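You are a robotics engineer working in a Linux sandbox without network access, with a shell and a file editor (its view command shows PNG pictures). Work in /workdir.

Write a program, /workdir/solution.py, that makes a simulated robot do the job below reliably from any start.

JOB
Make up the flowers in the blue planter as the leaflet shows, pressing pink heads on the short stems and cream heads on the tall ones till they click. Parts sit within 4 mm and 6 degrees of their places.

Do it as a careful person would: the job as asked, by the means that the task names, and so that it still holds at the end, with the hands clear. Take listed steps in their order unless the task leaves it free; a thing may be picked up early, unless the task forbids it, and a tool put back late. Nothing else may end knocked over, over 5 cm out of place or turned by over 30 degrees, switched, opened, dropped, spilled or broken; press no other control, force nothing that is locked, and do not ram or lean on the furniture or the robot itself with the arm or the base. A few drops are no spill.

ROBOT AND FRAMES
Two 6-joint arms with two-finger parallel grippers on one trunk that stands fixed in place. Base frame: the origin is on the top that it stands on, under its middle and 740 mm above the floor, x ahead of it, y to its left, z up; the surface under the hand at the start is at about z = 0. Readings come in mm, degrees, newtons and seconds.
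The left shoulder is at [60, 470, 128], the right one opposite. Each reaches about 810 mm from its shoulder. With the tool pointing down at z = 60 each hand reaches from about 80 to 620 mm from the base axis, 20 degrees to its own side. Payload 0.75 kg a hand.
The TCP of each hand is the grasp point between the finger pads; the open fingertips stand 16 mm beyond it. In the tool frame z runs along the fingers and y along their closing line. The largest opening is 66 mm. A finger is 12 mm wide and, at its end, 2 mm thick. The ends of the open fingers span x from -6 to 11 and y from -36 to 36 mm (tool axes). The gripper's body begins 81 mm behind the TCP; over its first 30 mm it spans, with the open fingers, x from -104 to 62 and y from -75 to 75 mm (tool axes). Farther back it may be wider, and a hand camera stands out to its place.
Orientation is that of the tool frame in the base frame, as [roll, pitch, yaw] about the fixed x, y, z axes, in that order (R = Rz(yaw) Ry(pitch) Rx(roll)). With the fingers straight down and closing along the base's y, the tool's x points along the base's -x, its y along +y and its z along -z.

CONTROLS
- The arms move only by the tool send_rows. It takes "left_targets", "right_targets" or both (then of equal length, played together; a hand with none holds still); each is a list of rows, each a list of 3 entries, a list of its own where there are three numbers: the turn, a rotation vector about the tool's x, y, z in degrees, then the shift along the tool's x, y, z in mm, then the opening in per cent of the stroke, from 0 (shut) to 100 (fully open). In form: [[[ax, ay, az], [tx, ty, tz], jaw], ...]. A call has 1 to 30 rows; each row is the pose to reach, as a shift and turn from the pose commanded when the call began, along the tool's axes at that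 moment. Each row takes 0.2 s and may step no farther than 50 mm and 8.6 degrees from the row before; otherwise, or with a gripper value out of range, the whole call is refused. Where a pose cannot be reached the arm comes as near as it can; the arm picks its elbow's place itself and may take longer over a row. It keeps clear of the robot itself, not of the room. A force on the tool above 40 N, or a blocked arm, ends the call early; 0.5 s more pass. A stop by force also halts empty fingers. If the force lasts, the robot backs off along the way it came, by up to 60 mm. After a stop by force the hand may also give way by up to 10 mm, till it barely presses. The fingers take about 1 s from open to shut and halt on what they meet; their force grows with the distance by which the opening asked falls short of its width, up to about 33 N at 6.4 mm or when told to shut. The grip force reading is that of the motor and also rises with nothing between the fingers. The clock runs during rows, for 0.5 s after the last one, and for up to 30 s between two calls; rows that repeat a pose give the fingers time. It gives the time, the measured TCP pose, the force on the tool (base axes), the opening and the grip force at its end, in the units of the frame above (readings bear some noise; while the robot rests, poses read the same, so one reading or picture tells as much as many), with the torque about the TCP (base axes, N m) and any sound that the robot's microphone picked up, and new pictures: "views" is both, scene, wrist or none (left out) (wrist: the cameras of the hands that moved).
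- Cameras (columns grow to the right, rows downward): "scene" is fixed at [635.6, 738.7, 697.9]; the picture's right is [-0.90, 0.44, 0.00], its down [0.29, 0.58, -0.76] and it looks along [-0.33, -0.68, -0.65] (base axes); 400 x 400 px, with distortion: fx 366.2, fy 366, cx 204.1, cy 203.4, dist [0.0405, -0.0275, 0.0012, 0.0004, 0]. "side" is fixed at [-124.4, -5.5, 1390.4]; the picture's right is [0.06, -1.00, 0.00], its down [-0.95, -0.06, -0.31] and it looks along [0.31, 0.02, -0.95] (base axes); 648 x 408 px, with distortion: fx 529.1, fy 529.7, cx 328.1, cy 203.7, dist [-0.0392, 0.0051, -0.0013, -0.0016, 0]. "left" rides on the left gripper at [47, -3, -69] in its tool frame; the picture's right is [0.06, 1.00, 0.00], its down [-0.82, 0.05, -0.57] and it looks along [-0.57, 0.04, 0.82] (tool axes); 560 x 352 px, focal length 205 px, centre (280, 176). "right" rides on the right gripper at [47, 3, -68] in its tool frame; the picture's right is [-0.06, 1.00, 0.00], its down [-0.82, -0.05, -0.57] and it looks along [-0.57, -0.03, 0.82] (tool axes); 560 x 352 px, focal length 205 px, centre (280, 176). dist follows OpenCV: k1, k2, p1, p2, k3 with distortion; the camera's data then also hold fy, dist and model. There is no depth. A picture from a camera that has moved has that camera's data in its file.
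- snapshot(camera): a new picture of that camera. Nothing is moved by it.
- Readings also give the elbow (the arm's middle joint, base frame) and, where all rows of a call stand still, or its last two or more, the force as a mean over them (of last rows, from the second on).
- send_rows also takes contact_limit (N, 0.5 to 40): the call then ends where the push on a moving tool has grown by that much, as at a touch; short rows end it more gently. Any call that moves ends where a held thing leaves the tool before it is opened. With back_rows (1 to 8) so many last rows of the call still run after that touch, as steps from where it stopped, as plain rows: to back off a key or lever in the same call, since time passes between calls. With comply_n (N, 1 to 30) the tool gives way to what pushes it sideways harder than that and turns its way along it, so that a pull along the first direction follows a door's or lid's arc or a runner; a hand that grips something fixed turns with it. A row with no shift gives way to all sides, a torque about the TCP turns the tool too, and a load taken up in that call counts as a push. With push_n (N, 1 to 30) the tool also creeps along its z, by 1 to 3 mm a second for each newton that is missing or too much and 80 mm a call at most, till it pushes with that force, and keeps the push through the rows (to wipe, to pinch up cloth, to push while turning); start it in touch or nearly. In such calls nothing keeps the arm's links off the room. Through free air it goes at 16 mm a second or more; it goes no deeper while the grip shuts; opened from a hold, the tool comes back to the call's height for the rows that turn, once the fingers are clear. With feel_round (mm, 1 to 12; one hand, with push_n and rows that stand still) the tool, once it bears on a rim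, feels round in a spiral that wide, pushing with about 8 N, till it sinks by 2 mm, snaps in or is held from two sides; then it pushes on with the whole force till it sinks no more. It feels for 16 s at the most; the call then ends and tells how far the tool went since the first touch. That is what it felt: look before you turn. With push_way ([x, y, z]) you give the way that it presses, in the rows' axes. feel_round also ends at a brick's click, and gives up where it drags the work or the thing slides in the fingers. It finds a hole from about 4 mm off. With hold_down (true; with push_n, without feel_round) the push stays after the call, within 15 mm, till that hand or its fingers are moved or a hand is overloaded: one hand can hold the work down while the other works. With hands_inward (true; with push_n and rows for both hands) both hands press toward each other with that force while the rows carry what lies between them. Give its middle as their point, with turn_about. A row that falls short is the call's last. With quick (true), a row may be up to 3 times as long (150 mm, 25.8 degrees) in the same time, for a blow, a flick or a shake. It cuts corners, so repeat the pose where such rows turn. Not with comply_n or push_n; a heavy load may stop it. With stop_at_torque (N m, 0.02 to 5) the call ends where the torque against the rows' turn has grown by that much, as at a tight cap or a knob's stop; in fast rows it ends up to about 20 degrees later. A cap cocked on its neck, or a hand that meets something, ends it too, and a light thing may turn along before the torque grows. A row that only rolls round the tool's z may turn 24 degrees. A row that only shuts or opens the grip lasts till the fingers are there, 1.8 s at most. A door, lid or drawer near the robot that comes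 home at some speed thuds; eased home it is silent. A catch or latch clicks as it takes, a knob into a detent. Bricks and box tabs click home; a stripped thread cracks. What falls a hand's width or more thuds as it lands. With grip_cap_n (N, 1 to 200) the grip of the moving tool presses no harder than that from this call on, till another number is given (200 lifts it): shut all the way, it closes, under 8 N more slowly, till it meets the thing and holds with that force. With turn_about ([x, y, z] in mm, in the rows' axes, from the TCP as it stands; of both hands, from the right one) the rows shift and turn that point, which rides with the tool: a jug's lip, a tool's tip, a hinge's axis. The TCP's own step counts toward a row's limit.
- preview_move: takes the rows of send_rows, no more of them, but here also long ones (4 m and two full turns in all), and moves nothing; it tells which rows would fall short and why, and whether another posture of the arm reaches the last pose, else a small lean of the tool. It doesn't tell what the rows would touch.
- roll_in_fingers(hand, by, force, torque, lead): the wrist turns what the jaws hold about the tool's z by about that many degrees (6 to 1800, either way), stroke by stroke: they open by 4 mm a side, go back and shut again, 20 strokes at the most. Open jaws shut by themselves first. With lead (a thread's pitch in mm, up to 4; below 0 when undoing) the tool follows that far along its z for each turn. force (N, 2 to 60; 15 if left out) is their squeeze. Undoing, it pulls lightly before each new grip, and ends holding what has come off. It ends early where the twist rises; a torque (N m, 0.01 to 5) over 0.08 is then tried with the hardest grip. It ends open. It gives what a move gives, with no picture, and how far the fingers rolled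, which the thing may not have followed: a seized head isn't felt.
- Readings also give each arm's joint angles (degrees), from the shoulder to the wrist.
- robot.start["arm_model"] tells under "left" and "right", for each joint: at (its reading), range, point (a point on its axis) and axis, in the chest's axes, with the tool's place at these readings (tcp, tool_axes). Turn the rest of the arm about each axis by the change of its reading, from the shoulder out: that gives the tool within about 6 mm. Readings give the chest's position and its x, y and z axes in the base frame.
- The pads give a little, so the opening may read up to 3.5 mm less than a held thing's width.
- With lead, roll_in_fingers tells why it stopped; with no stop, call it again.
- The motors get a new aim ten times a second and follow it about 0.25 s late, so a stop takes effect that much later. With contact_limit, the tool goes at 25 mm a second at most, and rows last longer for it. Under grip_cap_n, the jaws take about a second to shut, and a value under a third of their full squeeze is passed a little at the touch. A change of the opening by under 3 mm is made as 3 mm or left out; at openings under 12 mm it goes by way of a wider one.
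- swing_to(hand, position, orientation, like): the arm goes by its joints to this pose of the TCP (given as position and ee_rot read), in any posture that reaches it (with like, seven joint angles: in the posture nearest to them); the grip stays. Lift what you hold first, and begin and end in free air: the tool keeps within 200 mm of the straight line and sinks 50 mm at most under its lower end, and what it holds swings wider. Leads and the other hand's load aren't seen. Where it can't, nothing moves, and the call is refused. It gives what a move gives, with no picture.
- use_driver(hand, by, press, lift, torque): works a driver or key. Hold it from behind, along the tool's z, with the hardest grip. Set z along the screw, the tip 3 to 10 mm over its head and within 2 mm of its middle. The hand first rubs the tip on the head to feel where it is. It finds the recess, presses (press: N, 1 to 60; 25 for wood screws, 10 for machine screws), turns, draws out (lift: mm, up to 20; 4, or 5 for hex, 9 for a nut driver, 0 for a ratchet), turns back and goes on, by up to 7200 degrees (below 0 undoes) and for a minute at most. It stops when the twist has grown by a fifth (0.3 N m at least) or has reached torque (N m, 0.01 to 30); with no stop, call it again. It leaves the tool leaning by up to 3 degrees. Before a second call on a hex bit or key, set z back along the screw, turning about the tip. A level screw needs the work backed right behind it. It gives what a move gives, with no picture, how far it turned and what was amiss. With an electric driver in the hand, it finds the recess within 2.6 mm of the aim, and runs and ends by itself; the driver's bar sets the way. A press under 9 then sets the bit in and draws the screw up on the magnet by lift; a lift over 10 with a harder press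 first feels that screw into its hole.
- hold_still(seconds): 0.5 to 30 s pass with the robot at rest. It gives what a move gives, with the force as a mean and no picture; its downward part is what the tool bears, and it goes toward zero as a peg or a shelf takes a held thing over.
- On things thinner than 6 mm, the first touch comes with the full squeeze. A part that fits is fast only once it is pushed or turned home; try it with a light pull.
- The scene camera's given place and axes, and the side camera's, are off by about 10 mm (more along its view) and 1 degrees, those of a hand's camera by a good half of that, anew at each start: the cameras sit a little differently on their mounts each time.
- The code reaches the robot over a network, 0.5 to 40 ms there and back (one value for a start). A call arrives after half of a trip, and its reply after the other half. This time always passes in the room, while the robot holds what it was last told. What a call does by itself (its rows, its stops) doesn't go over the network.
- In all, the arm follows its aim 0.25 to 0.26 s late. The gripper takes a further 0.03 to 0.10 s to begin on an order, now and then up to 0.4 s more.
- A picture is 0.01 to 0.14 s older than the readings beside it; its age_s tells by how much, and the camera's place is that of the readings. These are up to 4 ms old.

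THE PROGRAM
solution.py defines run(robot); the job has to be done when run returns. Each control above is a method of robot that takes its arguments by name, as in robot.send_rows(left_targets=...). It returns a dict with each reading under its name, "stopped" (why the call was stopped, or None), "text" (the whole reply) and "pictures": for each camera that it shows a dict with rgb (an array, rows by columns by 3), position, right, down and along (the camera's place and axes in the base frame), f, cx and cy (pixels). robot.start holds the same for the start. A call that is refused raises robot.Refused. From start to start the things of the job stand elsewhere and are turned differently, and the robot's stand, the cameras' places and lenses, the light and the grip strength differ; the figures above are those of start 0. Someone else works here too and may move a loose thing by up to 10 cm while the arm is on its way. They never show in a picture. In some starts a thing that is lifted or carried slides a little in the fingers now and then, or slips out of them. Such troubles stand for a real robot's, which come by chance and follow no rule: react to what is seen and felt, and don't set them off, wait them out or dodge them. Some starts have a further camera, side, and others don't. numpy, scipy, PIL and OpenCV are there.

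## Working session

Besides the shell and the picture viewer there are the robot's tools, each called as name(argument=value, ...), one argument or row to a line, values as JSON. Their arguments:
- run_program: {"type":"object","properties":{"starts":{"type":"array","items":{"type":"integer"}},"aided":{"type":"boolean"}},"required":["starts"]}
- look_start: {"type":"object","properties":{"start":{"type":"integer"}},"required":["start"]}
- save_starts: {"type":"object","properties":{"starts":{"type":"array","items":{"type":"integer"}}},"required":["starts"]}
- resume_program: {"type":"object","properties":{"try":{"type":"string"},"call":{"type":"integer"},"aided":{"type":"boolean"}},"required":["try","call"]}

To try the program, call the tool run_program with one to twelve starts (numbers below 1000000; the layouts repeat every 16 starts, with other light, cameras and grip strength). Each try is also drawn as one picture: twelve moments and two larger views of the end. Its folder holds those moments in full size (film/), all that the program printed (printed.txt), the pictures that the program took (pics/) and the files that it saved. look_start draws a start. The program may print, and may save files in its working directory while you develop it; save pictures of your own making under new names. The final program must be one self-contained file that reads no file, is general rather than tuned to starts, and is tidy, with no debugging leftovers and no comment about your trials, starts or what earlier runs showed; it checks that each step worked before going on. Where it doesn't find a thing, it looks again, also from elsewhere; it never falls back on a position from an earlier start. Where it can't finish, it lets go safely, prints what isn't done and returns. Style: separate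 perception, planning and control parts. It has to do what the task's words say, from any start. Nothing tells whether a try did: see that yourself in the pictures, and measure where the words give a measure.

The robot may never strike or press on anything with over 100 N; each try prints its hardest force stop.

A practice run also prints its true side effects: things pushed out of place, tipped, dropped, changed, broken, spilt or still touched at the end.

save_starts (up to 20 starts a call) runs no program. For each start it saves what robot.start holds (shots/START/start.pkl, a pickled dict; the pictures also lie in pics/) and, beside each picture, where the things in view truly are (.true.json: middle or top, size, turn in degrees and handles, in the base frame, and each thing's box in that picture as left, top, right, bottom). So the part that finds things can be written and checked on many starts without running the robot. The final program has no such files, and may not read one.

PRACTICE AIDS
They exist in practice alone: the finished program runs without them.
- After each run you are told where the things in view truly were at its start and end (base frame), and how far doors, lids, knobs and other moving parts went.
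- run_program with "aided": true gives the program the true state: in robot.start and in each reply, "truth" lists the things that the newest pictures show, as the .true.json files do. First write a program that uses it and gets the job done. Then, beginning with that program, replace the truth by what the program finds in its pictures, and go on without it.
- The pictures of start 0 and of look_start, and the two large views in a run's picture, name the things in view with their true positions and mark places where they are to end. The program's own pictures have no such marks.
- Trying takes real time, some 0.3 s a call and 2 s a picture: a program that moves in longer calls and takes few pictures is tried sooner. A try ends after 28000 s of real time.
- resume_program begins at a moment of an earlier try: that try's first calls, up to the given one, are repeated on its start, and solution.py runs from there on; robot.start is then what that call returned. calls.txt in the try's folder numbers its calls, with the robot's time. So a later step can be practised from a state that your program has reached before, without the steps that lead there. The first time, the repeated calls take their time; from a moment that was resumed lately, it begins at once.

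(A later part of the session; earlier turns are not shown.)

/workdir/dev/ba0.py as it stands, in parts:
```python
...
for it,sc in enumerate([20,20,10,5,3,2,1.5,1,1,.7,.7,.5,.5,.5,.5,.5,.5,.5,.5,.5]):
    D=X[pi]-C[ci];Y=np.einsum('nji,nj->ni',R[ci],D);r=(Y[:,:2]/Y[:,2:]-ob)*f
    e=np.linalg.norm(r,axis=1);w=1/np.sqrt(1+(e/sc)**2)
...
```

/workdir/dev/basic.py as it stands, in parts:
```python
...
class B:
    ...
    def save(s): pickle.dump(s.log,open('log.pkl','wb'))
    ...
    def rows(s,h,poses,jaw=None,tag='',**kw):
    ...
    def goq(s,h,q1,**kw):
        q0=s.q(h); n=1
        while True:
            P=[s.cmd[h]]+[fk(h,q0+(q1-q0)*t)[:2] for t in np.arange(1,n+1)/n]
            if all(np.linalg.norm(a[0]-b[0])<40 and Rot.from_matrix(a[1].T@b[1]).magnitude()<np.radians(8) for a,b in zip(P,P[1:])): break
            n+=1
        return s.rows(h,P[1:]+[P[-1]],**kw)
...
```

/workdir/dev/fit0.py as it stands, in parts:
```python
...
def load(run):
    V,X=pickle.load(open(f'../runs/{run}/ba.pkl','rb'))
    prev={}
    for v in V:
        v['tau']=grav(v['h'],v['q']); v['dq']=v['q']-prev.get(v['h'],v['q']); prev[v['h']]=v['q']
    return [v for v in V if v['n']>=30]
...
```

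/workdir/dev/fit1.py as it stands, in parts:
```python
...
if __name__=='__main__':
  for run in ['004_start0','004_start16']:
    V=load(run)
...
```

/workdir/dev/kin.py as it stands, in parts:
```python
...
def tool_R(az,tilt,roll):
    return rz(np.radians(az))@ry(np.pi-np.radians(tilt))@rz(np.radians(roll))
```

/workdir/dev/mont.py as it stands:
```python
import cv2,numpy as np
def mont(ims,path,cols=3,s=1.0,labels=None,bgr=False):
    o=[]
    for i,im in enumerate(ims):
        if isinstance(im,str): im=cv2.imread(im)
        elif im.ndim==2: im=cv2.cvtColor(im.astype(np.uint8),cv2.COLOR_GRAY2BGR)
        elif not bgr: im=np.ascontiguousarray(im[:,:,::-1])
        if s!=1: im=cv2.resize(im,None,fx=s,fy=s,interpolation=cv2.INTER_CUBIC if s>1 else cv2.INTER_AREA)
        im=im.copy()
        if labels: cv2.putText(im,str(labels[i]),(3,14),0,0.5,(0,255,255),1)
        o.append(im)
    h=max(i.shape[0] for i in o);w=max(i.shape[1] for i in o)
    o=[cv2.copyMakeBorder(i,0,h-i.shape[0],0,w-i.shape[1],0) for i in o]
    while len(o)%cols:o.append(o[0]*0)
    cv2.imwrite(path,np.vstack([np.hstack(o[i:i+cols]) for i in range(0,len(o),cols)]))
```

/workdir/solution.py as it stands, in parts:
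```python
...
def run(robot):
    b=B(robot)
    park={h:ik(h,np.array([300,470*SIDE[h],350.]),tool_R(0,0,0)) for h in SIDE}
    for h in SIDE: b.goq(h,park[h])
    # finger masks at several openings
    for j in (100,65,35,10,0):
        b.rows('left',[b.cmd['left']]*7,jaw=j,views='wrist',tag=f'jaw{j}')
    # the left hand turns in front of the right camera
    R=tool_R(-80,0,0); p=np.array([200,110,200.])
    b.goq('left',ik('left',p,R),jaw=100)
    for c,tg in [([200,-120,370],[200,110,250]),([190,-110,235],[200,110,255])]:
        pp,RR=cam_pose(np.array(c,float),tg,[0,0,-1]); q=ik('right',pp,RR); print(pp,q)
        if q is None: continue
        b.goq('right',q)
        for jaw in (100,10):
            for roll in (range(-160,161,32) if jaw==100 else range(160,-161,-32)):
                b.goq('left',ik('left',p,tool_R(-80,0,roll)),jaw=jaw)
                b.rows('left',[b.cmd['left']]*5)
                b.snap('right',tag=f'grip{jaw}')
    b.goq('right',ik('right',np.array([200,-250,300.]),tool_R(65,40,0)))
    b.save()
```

```bash
cd /workdir; python3 - <<'E'
s=open('solution.py').read()
s=s.replace("p=np.array([200,110,200.])","p=np.array([200,135,200.])")
s=s.replace("    b.save()\n","""    b.goq('left',ik('left',np.array([250,300,250.]),tool_R(-45,0,0)),jaw=100)
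    def look(h,p,az,tilt,roll,tag):
        q=ik(h,np.array(p,float),tool_R(az,tilt,roll))
        if q is None: print('no',tag); return
        b.goq(h,q); b.rows(h,[b.cmd[h]]*2,views='wrist',tag=tag)
    b.jaw['right']=100
    for p,az,t,r in [([250,-300,200],40,0,0),([250,-310,90],90,0,0),([250,-330,80],90,25,0),([250,-310,100],0,0,0),([240,-300,160],0,20,0),([320,-250,170],30,55,0),([330,-200,200],45,40,0),([300,-200,260],45,20,0)]:
        look('right',p,az,t,r,'obj')
    b.goq('right',park['right'])
    for p,az,t,r in [([171,300,200],-60,0,0),([171,310,70],-60,0,0),([165,330,75],-70,35,0),([171,300,150],-60,0,0),([270,190,80],-60,40,0),([260,170,150],-60,20,0),([200,140,100],-80,20,0),([190,60,120],0,0,0),([300,100,170],-40,20,0),([420,110,120],0,10,0),([420,50,110],0,15,0),([350,150,200],0,20,0),([430,130,200],0,30,0),([370,380,130],60,35,0),([375,420,85],45,45,0),([300,400,250],0,0,0)]:
        look('left',p,az,t,r,'obj')
    b.save()
""")
open('solution.py','w').write(s)
E
```

```text
(no output)
```

run_program(
  starts=[0],
  aided=true,
)

```text
start 0: the program ran to its end; ended at 254 s after 193 calls; force stops 0; side effects: none; picture: runs/007_start0/film.png
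truly, at the start (base frame, mm): blue stoneware planter middle [212.0, 35.0, 22.0], turned -92.0 degrees; drilled oak block middle [437.0, 46.0, 25.0], turned -91.0 degrees; leaf sprig middle [250.0, -300.0, 26.0], turned 5.0 degrees; leaf sprig middle [344.0, -43.0, 26.0], turned 87.0 degrees; leaf sprig middle [541.0, -31.0, 26.0], turned -13.0 degrees; leaf sprig middle [550.0, -167.0, 26.0], turned -177.0 degrees; short flower stem middle [393.0, -172.0, 73.0], turned -86.0 degrees; short flower stem middle [398.0, -237.0, 73.0], turned -86.0 degrees; short flower stem middle [403.0, -303.0, 73.0], turned -86.0 degrees; tall flower stem middle [448.0, -137.0, 97.0], turned -86.0 degrees; tall flower stem middle [453.0, -203.0, 97.0], turned -86.0 degrees; tall flower stem middle [458.0, -268.0, 97.0], turned -86.0 degrees; tall flower stem middle [463.0, -333.0, 97.0], turned -86.0 degrees; pink flower head middle [171.0, 300.0, 20.0], turned 136.0 degrees; pink flower head middle [366.0, 465.0, 30.0], turned 89.0 degrees; pink flower head middle [433.0, 474.0, 30.0], turned 81.0 degrees
truly, at the end (base frame, mm): blue stoneware planter middle [212.0, 35.0, 22.0], turned -92.0 degrees; drilled oak block middle [437.0, 46.0, 25.0], turned -91.0 degrees; leaf sprig middle [250.0, -300.0, 26.0], turned 5.0 degrees; leaf sprig middle [344.0, -43.0, 26.0], turned 87.0 degrees; leaf sprig middle [541.0, -31.0, 26.0], turned -13.0 degrees; leaf sprig middle [550.0, -167.0, 26.0], turned -177.0 degrees; short flower stem middle [393.0, -172.0, 73.0], turned -86.0 degrees; short flower stem middle [398.0, -237.0, 73.0], turned -86.0 degrees; short flower stem middle [403.0, -303.0, 73.0], turned -86.0 degrees; tall flower stem middle [448.0, -137.0, 97.0], turned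 -86.0 degrees; tall flower stem middle [453.0, -203.0, 97.0], turned -86.0 degrees; tall flower stem middle [458.0, -268.0, 97.0], turned -86.0 degrees; tall flower stem middle [463.0, -333.0, 97.0], turned -86.0 degrees; pink flower head middle [171.0, 300.0, 20.0], turned 136.0 degrees; pink flower head middle [366.0, 465.0, 30.0], turned 89.0 degrees; pink flower head middle [433.0, 474.0, 30.0], turned 81.0 degrees
[200.         -37.93698936 360.06711097] [ 1.11054559 -0.12818848  1.49925846  0.40139141  1.01744322 -0.5371698 ]
[193.37818102 -35.68001755 271.02954484] [ 1.08721787 -0.20295916  2.23036453  2.12081675  0.51415129 -2.25596294]
```

```bash
cd /workdir/dev; python3 - <<'E'
import pickle
from mont import *
L=pickle.load(open('../runs/007_start0/log.pkl','rb'))
def P(t): return [p['rgb'] for l in L if l['tag'].startswith(t) for p in l.get('pictures',{}).values()]
g=P('grip')
print(len(g),len(P('obj')),[(l['left_width']) for l in L if l['tag'].startswith('jaw')])
mont(P('jaw')[1:]+[g[i] for i in (0,3,5,8,14,22,25,27)],'../v/a.png')
o=P('obj')
mont(o[:12],'../v/b.png');mont(o[12:],'../v/c.png')
E
```

```text
44 24 [66.0, 43.0, 23.0, 6.0, 0.0]
```

View /workdir/v/a.png

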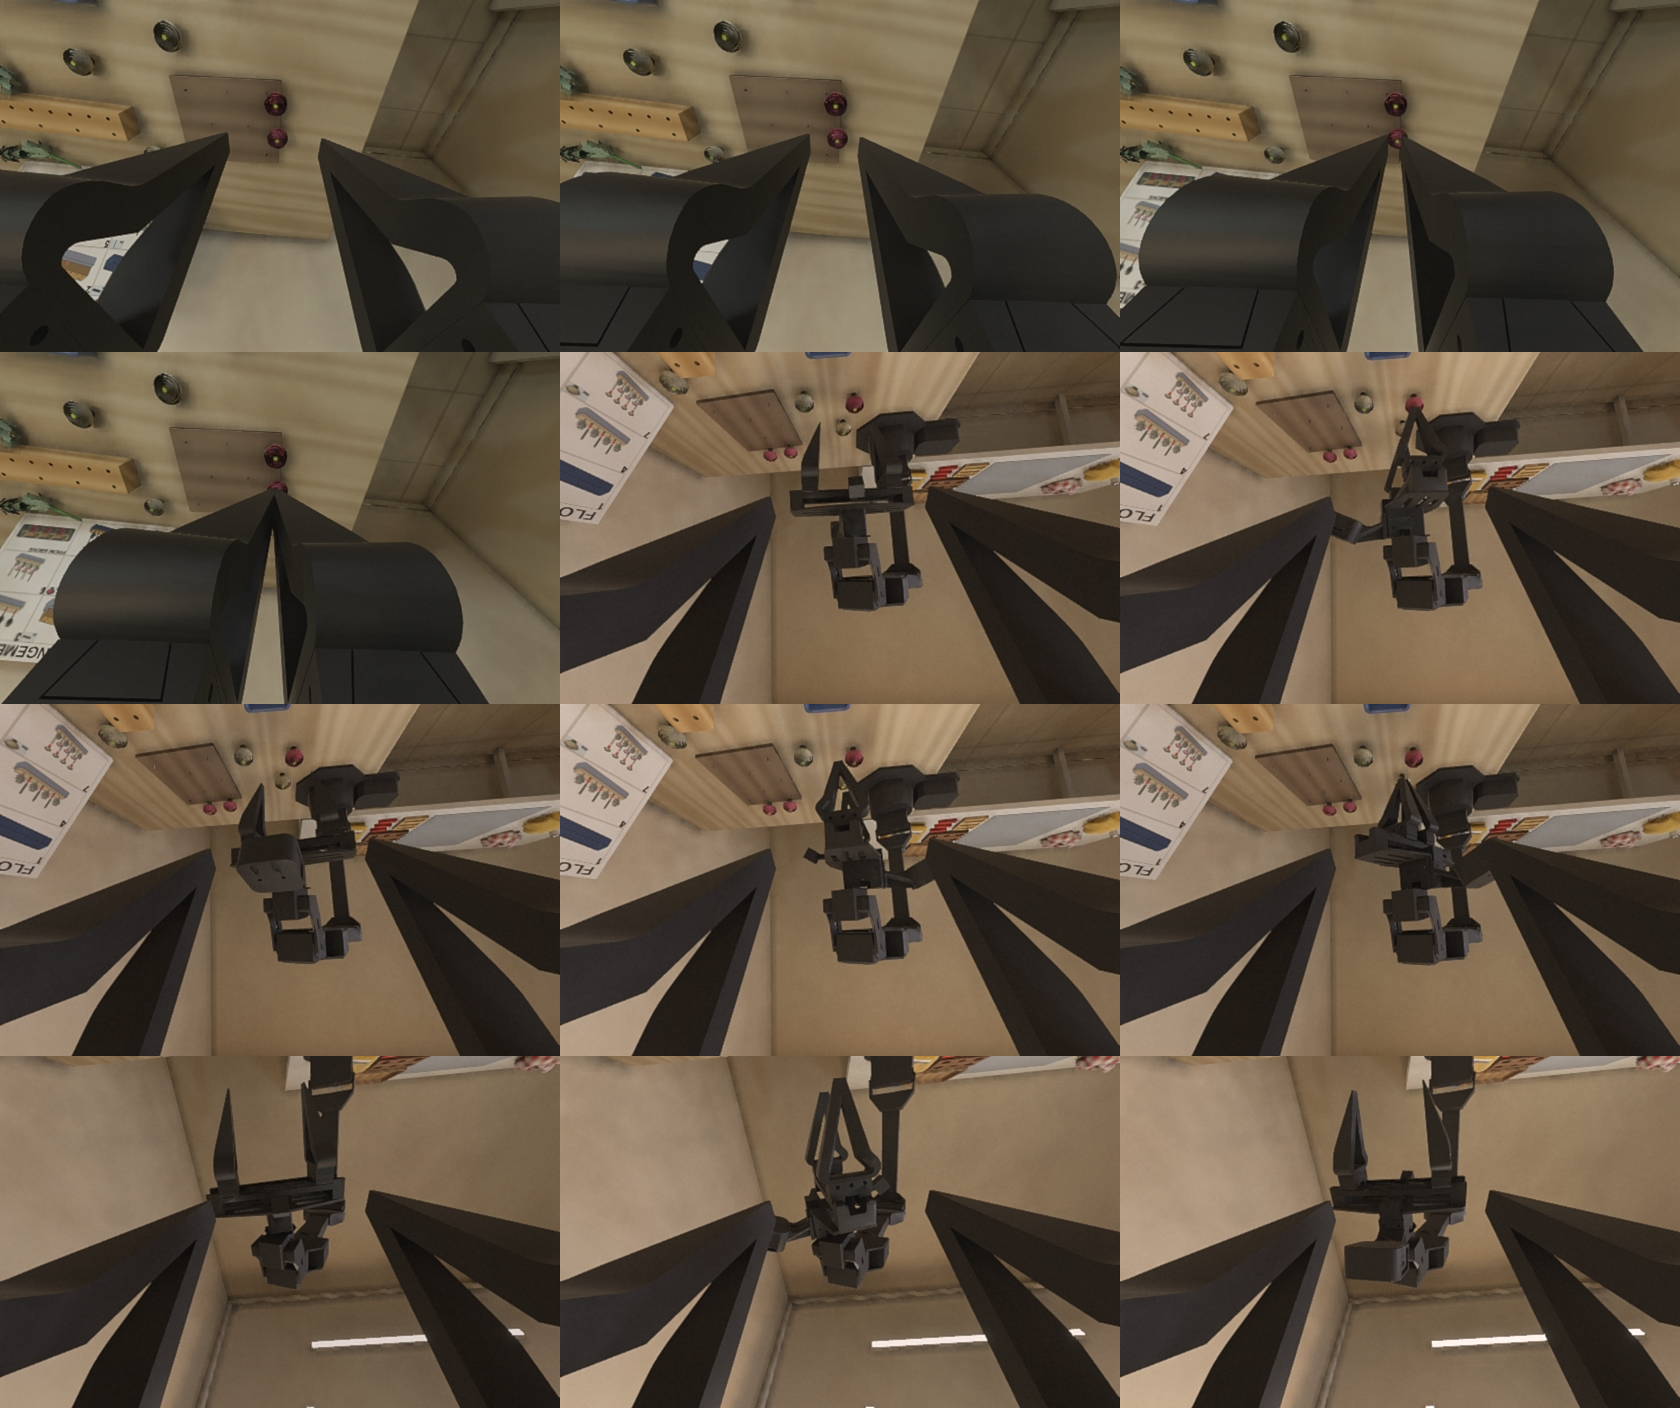

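View /workdir/v/b.png

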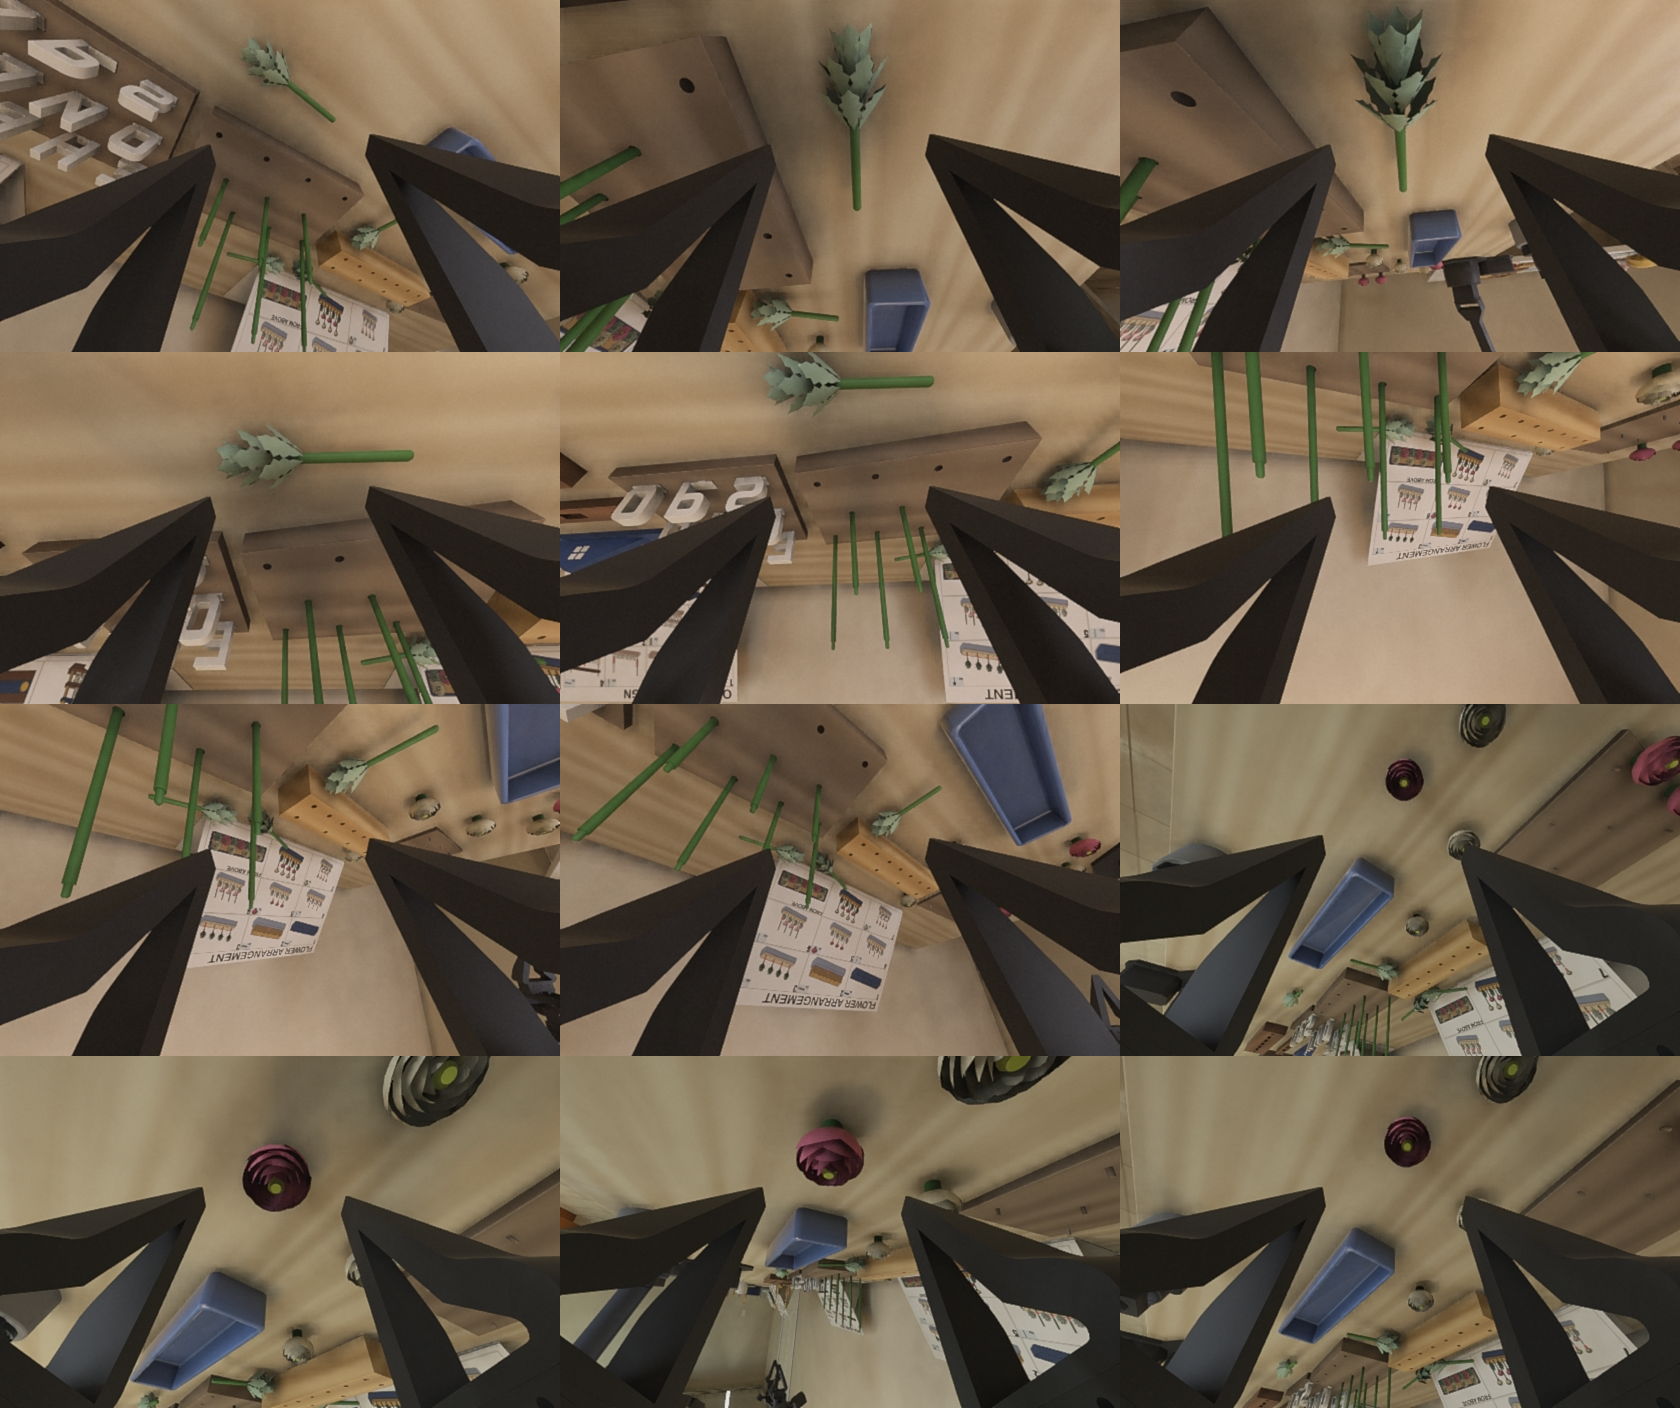

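View /workdir/v/c.png

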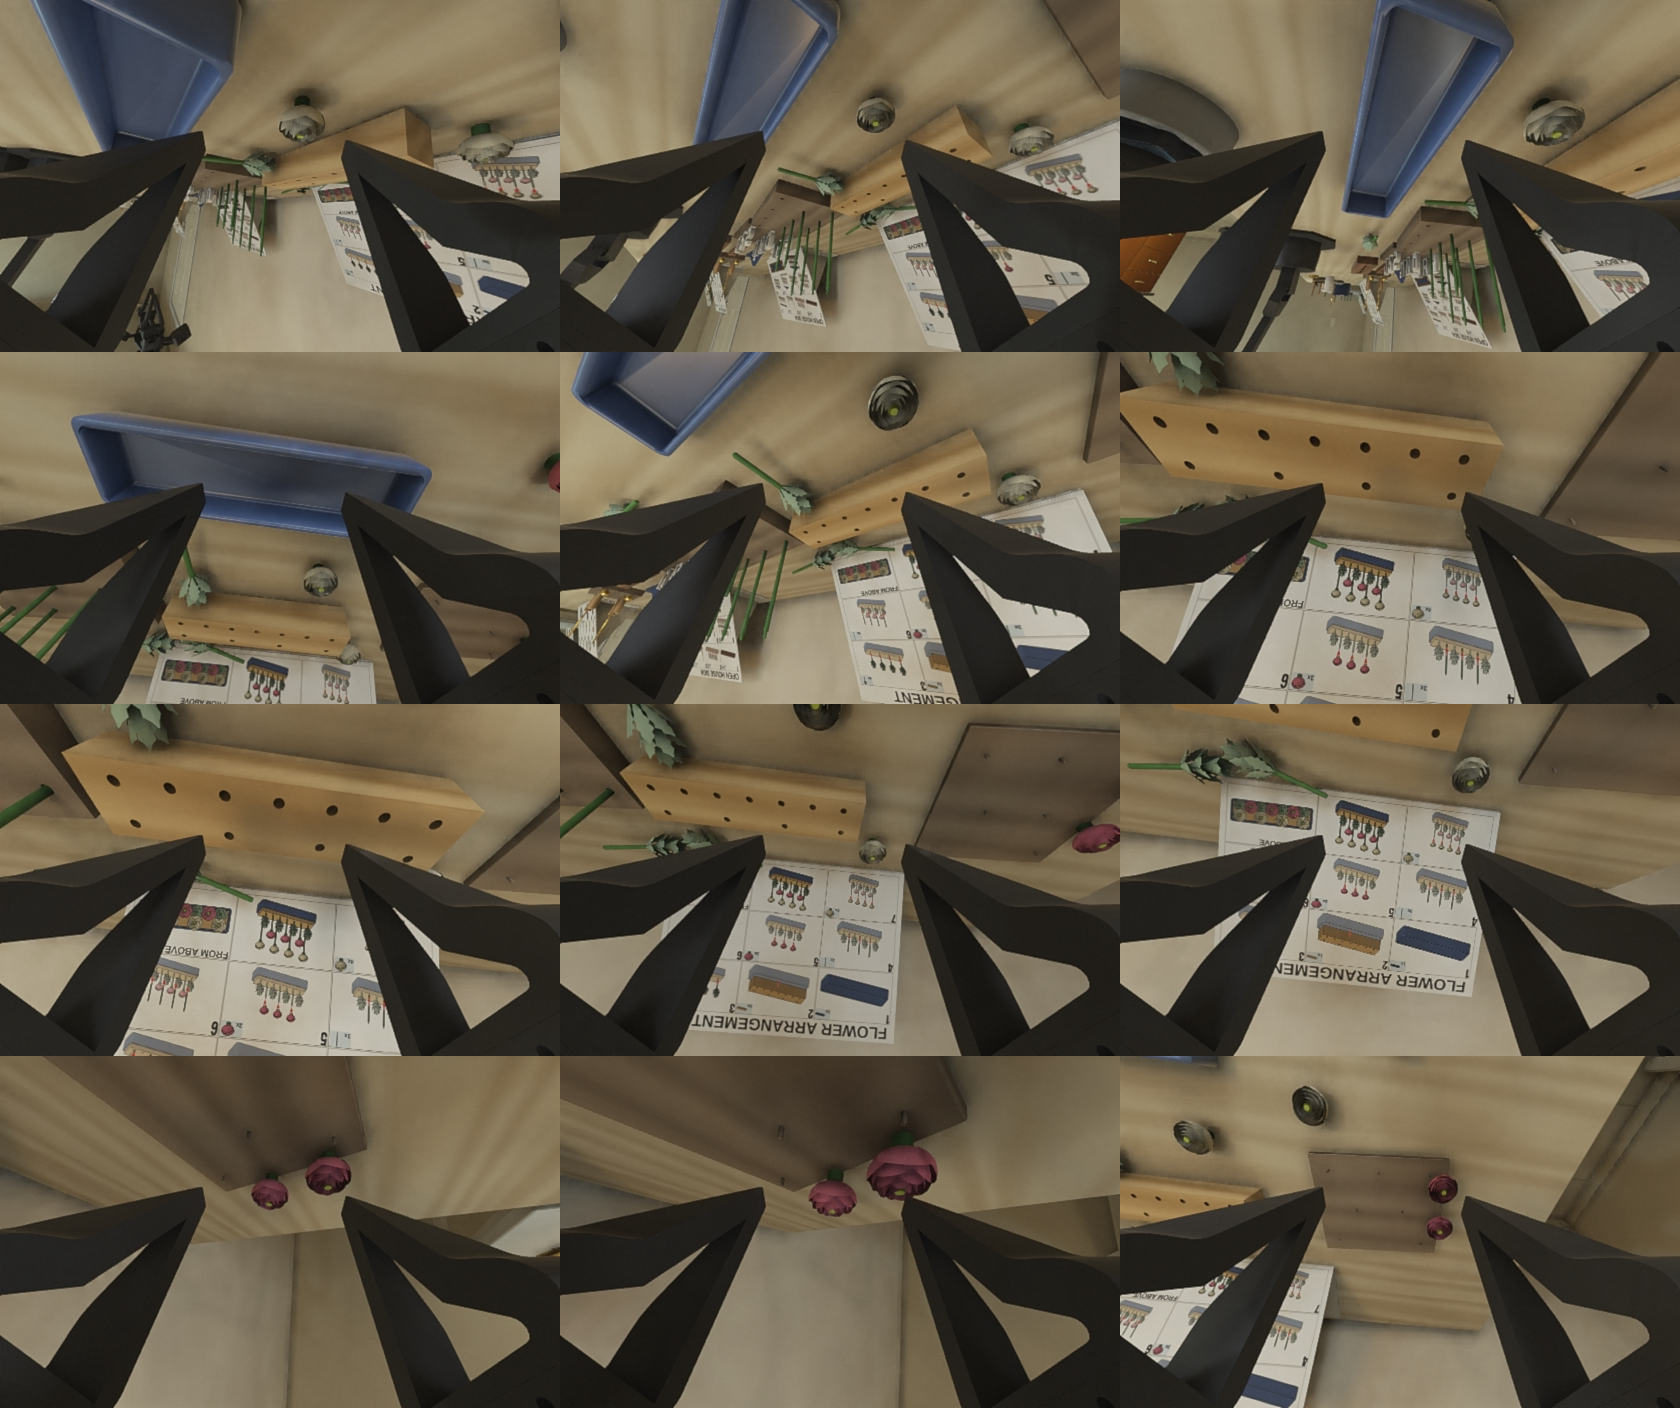

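```bash
mkdir -p /workdir/src; cd /workdir/src; cat > a_geom.py <<'E'
import itertools

import cv2
import numpy as np
from scipy import ndimage
from scipy.optimize import least_squares
from scipy.spatial.transform import Rotation

# ======================================================================================
# Geometry and kinematics (mm, radians; a pose is a 4 x 4 matrix)
# ======================================================================================

DEG = np.pi / 180
EX, EY, UP = np.eye(3)
SIDE = {'left': 1.0, 'right': -1.0}
OTHER = {'left': 'right', 'right': 'left'}
JOINT_LOW = np.array([-175, -104, 2, -175, -105, -175]) * DEG
JOINT_HIGH = np.array([175, 70, 178, 175, 126, 175]) * DEG
ELBOW_OFFSET, LINK, WRIST_TO_TCP = 60.0, 300.0, 200.0
FULL_OPENING = 66.0


def norm(v):
    return np.linalg.norm(v, axis=-1)


def unit(v):
    v = np.asarray(v, float)
    return v / np.maximum(norm(v), 1e-12)[..., None]


def axis_turn(axis, angle):
    """Rotation matrices about a base axis (0, 1 or 2), for one angle or an array of them."""
    angle = np.asarray(angle, float)
    out = np.zeros(angle.shape + (3, 3))
    i, j = (axis + 1) % 3, (axis + 2) % 3
    out[..., axis, axis] = 1
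    out[..., i, i] = out[..., j, j] = np.cos(angle)
    out[..., j, i] = np.sin(angle)
    out[..., i, j] = -out[..., j, i]
    return out


def turn(rotvec):
    return Rotation.from_rotvec(rotvec).as_matrix()


def turn_vector(matrix):
    return Rotation.from_matrix(matrix).as_rotvec()


def turn_between(a, b):
    """The shortest rotation that takes direction a to direction b."""
    a, b = unit(a), unit(b)
    axis = np.cross(a, b)
    return turn(unit(axis) * np.arctan2(norm(axis), a @ b))


def pose(position=(0, 0, 0), rotation=np.eye(3)):
    position, rotation = np.asarray(position, float), np.asarray(rotation, float)
    out = np.zeros(np.broadcast_shapes(position.shape[:-1], rotation.shape[:-2]) + (4, 4))
    out[..., :3, :3], out[..., :3, 3], out[..., 3, 3] = rotation, position, 1
    return out


def inverse(t):
    back = np.swapaxes(t[..., :3, :3], -1, -2)
    return pose(-(back @ t[..., :3, 3:])[..., 0], back)


def carry(t, points):
    """Points given in the frame t, as seen from the frame that t is given in."""
    points = np.asarray(points, float)
    if points.ndim == 1:
        return t[..., :3, :3] @ points + t[..., :3, 3]
    return points @ np.swapaxes(t[..., :3, :3], -1, -2) + t[..., None, :3, 3]


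def shifted(t, by):
    out = t.copy()
    out[..., :3, 3] += by
    return out


def pose_gap(a, b):
    return norm(a[:3, 3] - b[:3, 3]), norm(turn_vector(a[:3, :3].T @ b[:3, :3]))


def pose_line(a, b, step, turn_step=6 * DEG):
    """Poses along the straight way from a (left out) to b."""
    far, angle = pose_gap(a, b)
    count = max(1, int(np.ceil(max(far / step, angle / turn_step))))
    share = np.arange(1, count + 1)[:, None] / count
    spin = turn_vector(a[:3, :3].T @ b[:3, :3])
    return pose(a[:3, 3] + share * (b[:3, 3] - a[:3, 3]), a[:3, :3] @ turn(share * spin))


def heading(angle):
    angle = np.asarray(angle, float)
    return np.stack([np.cos(angle), np.sin(angle), 0 * angle], -1)


def bearing(v):
    return np.arctan2(v[..., 1], v[..., 0])


def wrap(angle, period=2 * np.pi):
    return (angle + period / 2) % period - period / 2


def tool_axes(azimuth, tilt, roll=0.0):
    """Fingers leaning by tilt from straight down toward azimuth; at roll 0 the camera is under them."""
    return axis_turn(2, azimuth) @ axis_turn(1, np.pi - np.asarray(tilt)) @ axis_turn(2, roll)


def upright_frame(position, axis):
    return pose(position, turn_between(UP, axis))


def segment_distance(points, a, b):
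    along = b - a
    share = np.clip((points - a) @ along / max(along @ along, 1e-9), 0, 1)
    return norm(points - a - share[..., None] * along)


def shoulder(hand):
    return np.array([60.0, 470.0 * SIDE[hand], 128.0])


def arm_frames(hand, q):
    """The frames of the upper arm (at the shoulder), the forearm (at the elbow), the wrist and the tool."""
    q = np.asarray(q, float)
    upper = axis_turn(2, q[..., 0]) @ axis_turn(1, q[..., 1])
    fore = upper @ axis_turn(1, q[..., 2])
    rolled = fore @ axis_turn(2, q[..., 3])
    tool = rolled @ axis_turn(1, q[..., 4]) @ axis_turn(2, q[..., 5])
    elbow = shoulder(hand) + upper @ np.array([ELBOW_OFFSET, 0, LINK])
    wrist = elbow + LINK * fore[..., 2]
    return (pose(shoulder(hand), upper), pose(elbow, fore), pose(wrist, rolled),
            pose(wrist + WRIST_TO_TCP * tool[..., 2], tool))


def forward(hand, q):
    return arm_frames(hand, q)[3]


def joints_for(hand, t, flip=False, margin=3 * DEG, reach=598.0):
    """Joint angles for tool poses, with the wrist bent either way; NaN where out of reach."""
    to_wrist = t[..., :3, 3] - WRIST_TO_TCP * t[..., :3, 2] - shoulder(hand)
    far, upper, skew = norm(to_wrist), np.hypot(ELBOW_OFFSET, LINK), np.arctan2(ELBOW_OFFSET, LINK)
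    bend = np.arccos(np.clip((far ** 2 - upper ** 2 - LINK ** 2) / (2 * upper * LINK), -1, 1))
    lean = (np.arctan2(norm(to_wrist[..., :2]), to_wrist[..., 2])
            - np.arctan2(LINK * np.sin(bend), upper + LINK * np.cos(bend)))
    azimuth = bearing(to_wrist)
    rest = np.swapaxes(axis_turn(2, azimuth) @ axis_turn(1, lean + bend), -1, -2) @ t[..., :3, :3]
    sign = np.where(flip, -1.0, 1.0)
    q = np.stack([azimuth, lean - skew, bend + skew,
                  np.arctan2(sign * rest[..., 1, 2], sign * rest[..., 0, 2]),
                  sign * np.arccos(np.clip(rest[..., 2, 2], -1, 1)),
                  np.arctan2(sign * rest[..., 2, 1], -sign * rest[..., 2, 0])], -1)
    good = (far < reach) & np.all((q > JOINT_LOW + margin) & (q < JOINT_HIGH - margin), -1)
    return np.where(good[..., None], q, np.nan)


def joints_from_reading(hand, degrees):
    mirror = -SIDE[hand]
    return np.array(degrees)[[0, 1, 3, 4, 5, 6]] * DEG * [mirror, 1, 1, mirror, 1, mirror]
E
cat > b_calib.py <<'E'
from a_geom import *
# ======================================================================================
# Perception: cameras and their calibration
# ======================================================================================


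class ArmErrors:
    """How an arm differs from its readings: joint zeros, the camera's seat and a small shift."""

    SPREAD = np.r_[np.array([0.6, 0.6, 0.7, 1.8, 1.8, 1.8]) * DEG, [5.0] * 3, [0.7 * DEG] * 3, [0.7] * 3]

    def __init__(self, hand, mount):
        self.hand, self.given_mount = hand, mount
        self.values = np.zeros(15)

    @property
    def zeros(self):
        return self.values[:6]

    @property
    def mount(self):
        return pose(self.given_mount[:3, 3] + self.values[6:9], turn(self.values[9:12]) @ self.given_mount[:3, :3])

    def tool(self, q, read_pose):
        """Where the tool truly is at these readings."""
        off = forward(self.hand, q + self.zeros) @ inverse(forward(self.hand, q))
        return shifted(off @ read_pose, self.values[12:])


class View:
    """A picture of a hand camera with the readings that go with it."""

    def __init__(self, errors, picture, q, read_pose, opening):
        self.errors, self.hand = errors, errors.hand
        self.q, self.read_pose, self.opening = q, read_pose, opening
        self.rgb = np.ascontiguousarray(picture['rgb'])
        self.focal = float(picture['f'])
        self.centre = np.array([picture['cx'], picture['cy']], float) - 0.5
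        self.height, self.width = self.rgb.shape[:2]
        self.cache = {}
        self.update()

    def update(self):
        self.tool = self.errors.tool(self.q, self.read_pose)
        self.camera = self.tool @ self.errors.mount

    @property
    def eye(self):
        return self.camera[:3, 3]

    def project(self, points):
        """Pixels and depths of points in the base frame."""
        local = (np.asarray(points, float) - self.eye) @ self.camera[:3, :3]
        depth = local[..., 2]
        return self.centre + self.focal * local[..., :2] / np.maximum(depth, 1e-3)[..., None], depth

    def local_rays(self, pixels):
        flat = (np.asarray(pixels, float) - self.centre) / self.focal
        return np.concatenate([flat, np.ones_like(flat[..., :1])], -1)

    def rays(self, pixels):
        return unit(self.local_rays(pixels) @ self.camera[:3, :3].T)

    def on_level(self, pixels, z):
        """Where the pixels' rays meet the level z; far away if they point upward."""
        rays = self.rays(pixels)
        return self.eye + rays * ((z - self.eye[2]) / np.minimum(rays[..., 2], -1e-3))[..., None]


def meet(eyes, rays):
    """The point nearest to several rays."""
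    across = np.eye(3) - rays[..., :, None] * rays[..., None, :]
    return np.linalg.solve(across.sum(-3) + 1e-9 * np.eye(3), (across @ eyes[..., None]).sum(-3))[..., 0]


def features(view):
    if 'features' not in view.cache:
        grey = cv2.cvtColor(view.rgb, cv2.COLOR_RGB2GRAY)
        sift = cv2.SIFT_create(nfeatures=900, contrastThreshold=0.012, enable_precise_upscale=True)
        free = cv2.erode(open_mask(view).astype(np.uint8), np.ones((7, 7), np.uint8))
        points, words = sift.detectAndCompute(grey, free)
        if words is None:
            points, words = [], np.zeros((0, 128), np.float32)
        pixels = np.array([p.pt for p in points]).reshape(-1, 2)
        view.cache['features'] = pixels, np.sqrt(words / np.maximum(words.sum(1, keepdims=True), 1))
    return view.cache['features']


def match(a, b):
    """Index pairs of features that are each other's clear best match."""
    words_a, words_b = features(a)[1], features(b)[1]
    if min(len(words_a), len(words_b)) < 3:
        return np.zeros((0, 2), int)
    alike = words_a @ words_b.T
    best = alike.argmax(1)
    apart = 1 - np.partition(alike, -2, axis=1)[:, -2:]
    good = (apart[:, 1] < 0.62 * apart[:, 0]) & (alike.argmax(0)[best] == np.arange(len(best)))
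    return np.c_[np.flatnonzero(good), best[good]]


class Calibration:
    """Fits both arms' errors so that features seen in several pictures agree on where they are."""

    def __init__(self, errors, views):
        self.errors, self.views = list(errors.values()), views
        self.spread = np.tile(ArmErrors.SPREAD, len(self.errors))
        counts = [len(features(v)[0]) for v in views]
        first = np.r_[0, np.cumsum(counts)]
        self.owner = np.repeat(np.arange(len(views)), counts)
        self.local = np.vstack([v.local_rays(features(v)[0]) for v in views])
        self.pairs = np.vstack([match(views[i], views[j]) + first[[i, j]]
                                for i, j in itertools.combinations(range(len(views)), 2)])
        self.points, self.miss = np.zeros((0, 3)), np.inf

    def cameras(self, x):
        for errors, values in zip(self.errors, np.split(x * self.spread, len(self.errors))):
            errors.values = values
        for view in self.views:
            view.update()
        return np.array([v.camera for v in self.views])

    def nudged_cameras(self, x):
        nudged = [self.cameras(x + step) for step in 1e-3 * np.eye(len(x))]
        return nudged, self.cameras(x)

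    def pair_misses(self, cameras):
        """How many pixels each matched pair lies off its epipolar plane."""
        rays = unit(np.einsum('nij,nj->ni', cameras[self.owner, :3, :3], self.local))
        a, b = self.pairs.T
        base = unit(cameras[self.owner[a], :3, 3] - cameras[self.owner[b], :3, 3])
        plane_a, plane_b = np.cross(base, rays[a]), np.cross(base, rays[b])
        return self.views[0].focal * (plane_a * rays[b]).sum(1) / np.hypot(norm(plane_a), norm(plane_b) + 0.02)

    def fit_pairs(self):
        x = np.zeros(len(self.spread))
        for scale in (10, 8, 5, 3, 2, 1.2, 0.8, 0.6):
            nudged, cameras = self.nudged_cameras(x)
            miss = self.pair_misses(cameras)
            slope = np.stack([(self.pair_misses(c) - miss) / 1e-3 for c in nudged], 1)
            weight = 1 / (1 + (miss / scale) ** 2) ** 2 / (2 * scale) ** 2
            x -= np.linalg.solve(slope.T @ (slope * weight[:, None]) + np.eye(len(x)), slope.T @ (weight * miss) + x)
        return x, np.abs(self.pair_misses(self.cameras(x))) < 1.0

    def tracks(self, good, cameras):
        """Chains the good pairs into tracks; gives their features, each one's track, and the points."""
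        links = self.pairs[good]
        label = np.arange(len(self.owner))
        for _ in range(8):
            low = label[links].min(1)
            np.minimum.at(label, links[:, 0], low)
            np.minimum.at(label, links[:, 1], low)
        seen, track, points = [], [], []
        for name in np.flatnonzero(np.bincount(label) >= 3):
            members = np.flatnonzero(label == name)
            at = cameras[self.owner[members]]
            rays = unit(np.einsum('nij,nj->ni', at[:, :3, :3], self.local[members]))
            point = meet(at[:, :3, 3], rays)
            toward = point - at[:, :3, 3]
            near = (norm(unit(toward) - rays) < 0.012) & (norm(toward) > 60) & (norm(toward) < 1200)
            if near.sum() >= 3 and (rays[near] @ rays[near].T).min() < np.cos(10 * DEG):
                seen += list(members[near])
                track += [len(points)] * near.sum()
                points.append(point)
        return np.array(seen, int), np.array(track, int), np.array(points)

    def fit(self):
        """Runs the fit; true if enough features agree."""
        x, good = self.fit_pairs()
        seen, track, points = self.tracks(good, self.cameras(x))
        if len(points) < 60:
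            return False

        def misses(cameras, places):
            at = cameras[self.owner[seen]]
            local = np.einsum('nji,nj->ni', at[:, :3, :3], places[track] - at[:, :3, 3])
            return self.views[0].focal * (local[:, :2] / local[:, 2:] - self.local[seen, :2])

        for _ in range(5):
            nudged, cameras = self.nudged_cameras(x)
            miss = misses(cameras, points)
            weight = (1 / np.sqrt(1 + (norm(miss) / 0.5) ** 2) / 0.8)[:, None, None]
            by_x = weight * np.stack([(misses(c, points) - miss) / 1e-3 for c in nudged], -1)
            by_point = weight * np.stack([(misses(cameras, points + 0.01 * e) - miss) / 0.01 for e in np.eye(3)], -1)
            pulled = weight * miss[..., None]
            own = np.zeros((len(points), 3, 4 + len(x)))
            np.add.at(own, track, np.swapaxes(by_point, 1, 2) @ np.concatenate([by_point, pulled, by_x], -1))
            solved = np.linalg.solve(own[..., :3] + 1e-6 * np.eye(3), own[..., 3:])
            flat = by_x.reshape(-1, len(x))
            taken = np.einsum('nki,nkj->ij', own[..., 4:], solved)
            step = -np.linalg.solve(flat.T @ flat - taken[:, 1:] + np.eye(len(x)),
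                                    flat.T @ pulled.ravel() - taken[:, 0] + x)
            x += step
            points -= solved[..., 0] + solved[..., 1:] @ step
        miss = norm(misses(self.cameras(x), points))
        self.points = points[np.bincount(track, miss) / np.bincount(track) < 0.7]
        self.miss = float(np.median(miss))
        return self.miss < 1.0
E
cat > ../dev/tools.py <<'E'
import sys,pickle,time,json,glob; sys.path.insert(0,'/workdir/src'); sys.path.insert(0,'/workdir/dev')
from b_calib import *
import b_calib
from mont import mont
np.set_printoptions(linewidth=200,suppress=True,precision=2)
def read_pose(l,h): return pose(l[h+'_position'],Rotation.from_euler('xyz',l[h+'_ee_rot'],degrees=True).as_matrix())
def mk_errors(start):
    E={}
    for h in SIDE:
        p=start['pictures'][h]
        E[h]=ArmErrors(h,inverse(read_pose(start,h))@pose(p['position'],np.array([p['right'],p['down'],p['along']]).T))
    return E
def old_views(run,E=None,tag=''):
    L=pickle.load(open(f'/workdir/runs/{run}/log.pkl','rb')); E=E or mk_errors(L[0]); V=[]
    for l in L[1:]:
        for h,p in l.get('pictures',{}).items():
            if h in SIDE and l['tag'].startswith(tag):
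                v=View(E[h],p,joints_from_reading(h,l[h+'_joint angles']),read_pose(l,h),l[h+'_width']); v.l=l; v.tag=l['tag']; V.append(v)
    return E,V
def open_mask0(v):
    dark=(cv2.blur(v.rgb.max(2),(3,3))<70).astype(np.uint8); dark[:120]=0
    dark=cv2.morphologyEx(dark,cv2.MORPH_OPEN,np.ones((5,5),np.uint8))
    return cv2.dilate(dark,np.ones((3,3),np.uint8))==0
if not hasattr(b_calib,'open_mask'): b_calib.open_mask=open_mask0
E
cd ../dev; cat > t1.py <<'E'
from tools import *
for run in ['004_start0','004_start16']:
    E,V=old_views(run); t=time.time()
    if run=='004_start0': V2=old_views('007_start0',E,'obj')[1]
    else: V2=[]
    C=Calibration(E,V+V2); print(C.fit(),C.miss,len(C.points),len(C.pairs),time.time()-t)
    for h in E: print(h,E[h].values/np.r_[[DEG]*6,1,1,1,[DEG]*3,1,1,1])
    pickle.dump((E,C.points),open(f'/workdir/runs/{run}/cal.pkl','wb'))
    ref=np.array([v.camera for v in V]); reft=np.array([v.tool for v in V]); rng=np.random.default_rng(0)
    for n in (8,8,12,12,12,16,16):
        S=[V[i] for i in np.r_[rng.choice(40,n,replace=False),40+rng.choice(40,n,replace=False)]]
        t=time.time();C=Calibration(E,S);ok=C.fit()
        for v in V:v.update()
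        c=np.array([v.camera for v in V]);tl=np.array([v.tool for v in V])
        print(n,ok,len(C.points),round(C.miss,2),'cam',np.sqrt(((c-ref)[:,:3,3]**2).mean(0)),'tool',np.sqrt(((tl-reft)[:,:3,3]**2).mean(0)),'rot',np.sqrt((turn_vector(c[:,:3,:3]@np.swapaxes(ref[:,:3,:3],1,2))**2).mean(0))/DEG,round(time.time()-t,1))
E
time python3 t1.py
```

```text
True 0.408646937736436 926 189597 46.54602885246277
left [-0.48 -0.24 -0.52 -0.26 -1.16 -1.59 -0.17  2.81 -4.13  0.41  0.32 -0.4  -0.04 -0.62 -0.91]
right [ 0.04 -0.02 -0.4  -1.95  1.77  2.68 -1.65 -4.4   7.14 -0.86 -0.2   0.34  0.04  0.62  0.91]
8 True 271 0.21 cam [0.78 0.94 0.49] tool [0.59 0.85 0.44] rot [0.1  0.05 0.11] 1.8
8 True 267 0.23 cam [0.44 0.41 1.52] tool [0.21 0.26 0.63] rot [0.1  0.09 0.03] 1.8
12 True 393 0.25 cam [1.1  0.64 0.51] tool [0.87 0.32 0.59] rot [0.08 0.1  0.05] 4.0
12 True 361 0.26 cam [0.28 0.4  0.36] tool [0.32 0.31 0.61] rot [0.05 0.07 0.02] 3.1
12 True 413 0.26 cam [0.55 0.48 1.05] tool [0.32 0.34 0.71] rot [0.05 0.13 0.15] 3.4
16 True 476 0.27 cam [0.21 0.23 0.58] tool [0.13 0.11 0.44] rot [0.04 0.07 0.05] 5.1
16 True 508 0.27 cam [0.21 0.34 0.7 ] tool [0.13 0.39 0.92] rot [0.06 0.08 0.05] 5.6
True 0.4115983955774052 705 110140 26.22031879425049
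left [-0.49 -0.24 -0.48 -0.27 -1.16 -2.01  5.69  2.85 -3.57  0.07  0.51 -0.32 -0.04 -0.57 -0.09]
right [ 0.03 -0.12 -0.34 -1.95  1.72  2.5  -5.16 -0.22 -5.94  0.28  0.15  0.56  0.04  0.57  0.09]
8 True 220 0.21 cam [1.38 0.81 1.19] tool [1.89 0.65 0.64] rot [0.11 0.05 0.15] 2.6
8 True 207 0.22 cam [0.68 0.79 0.62] tool [0.58 0.59 0.21] rot [0.05 0.09 0.12] 1.4
12 True 316 0.24 cam [0.33 0.25 0.39] tool [0.25 0.21 0.23] rot [0.01 0.04 0.03] 3.2
12 True 274 0.26 cam [0.38 0.4  0.31] tool [0.19 0.22 0.18] rot [0.06 0.05 0.04] 2.7
12 True 353 0.25 cam [0.61 0.64 0.7 ] tool [0.47 0.48 0.52] rot [0.06 0.06 0.06] 3.4
16 True 429 0.27 cam [0.17 0.16 0.44] tool [0.11 0.11 0.29] rot [0.03 0.04 0.04] 5.3
16 True 405 0.28 cam [0.4  0.72 0.31] tool [0.2  0.5  0.24] rot [0.04 0.06 0.04] 5.0
real	2m2.537s
user	2m47.634s
sys	0m3.821s
```

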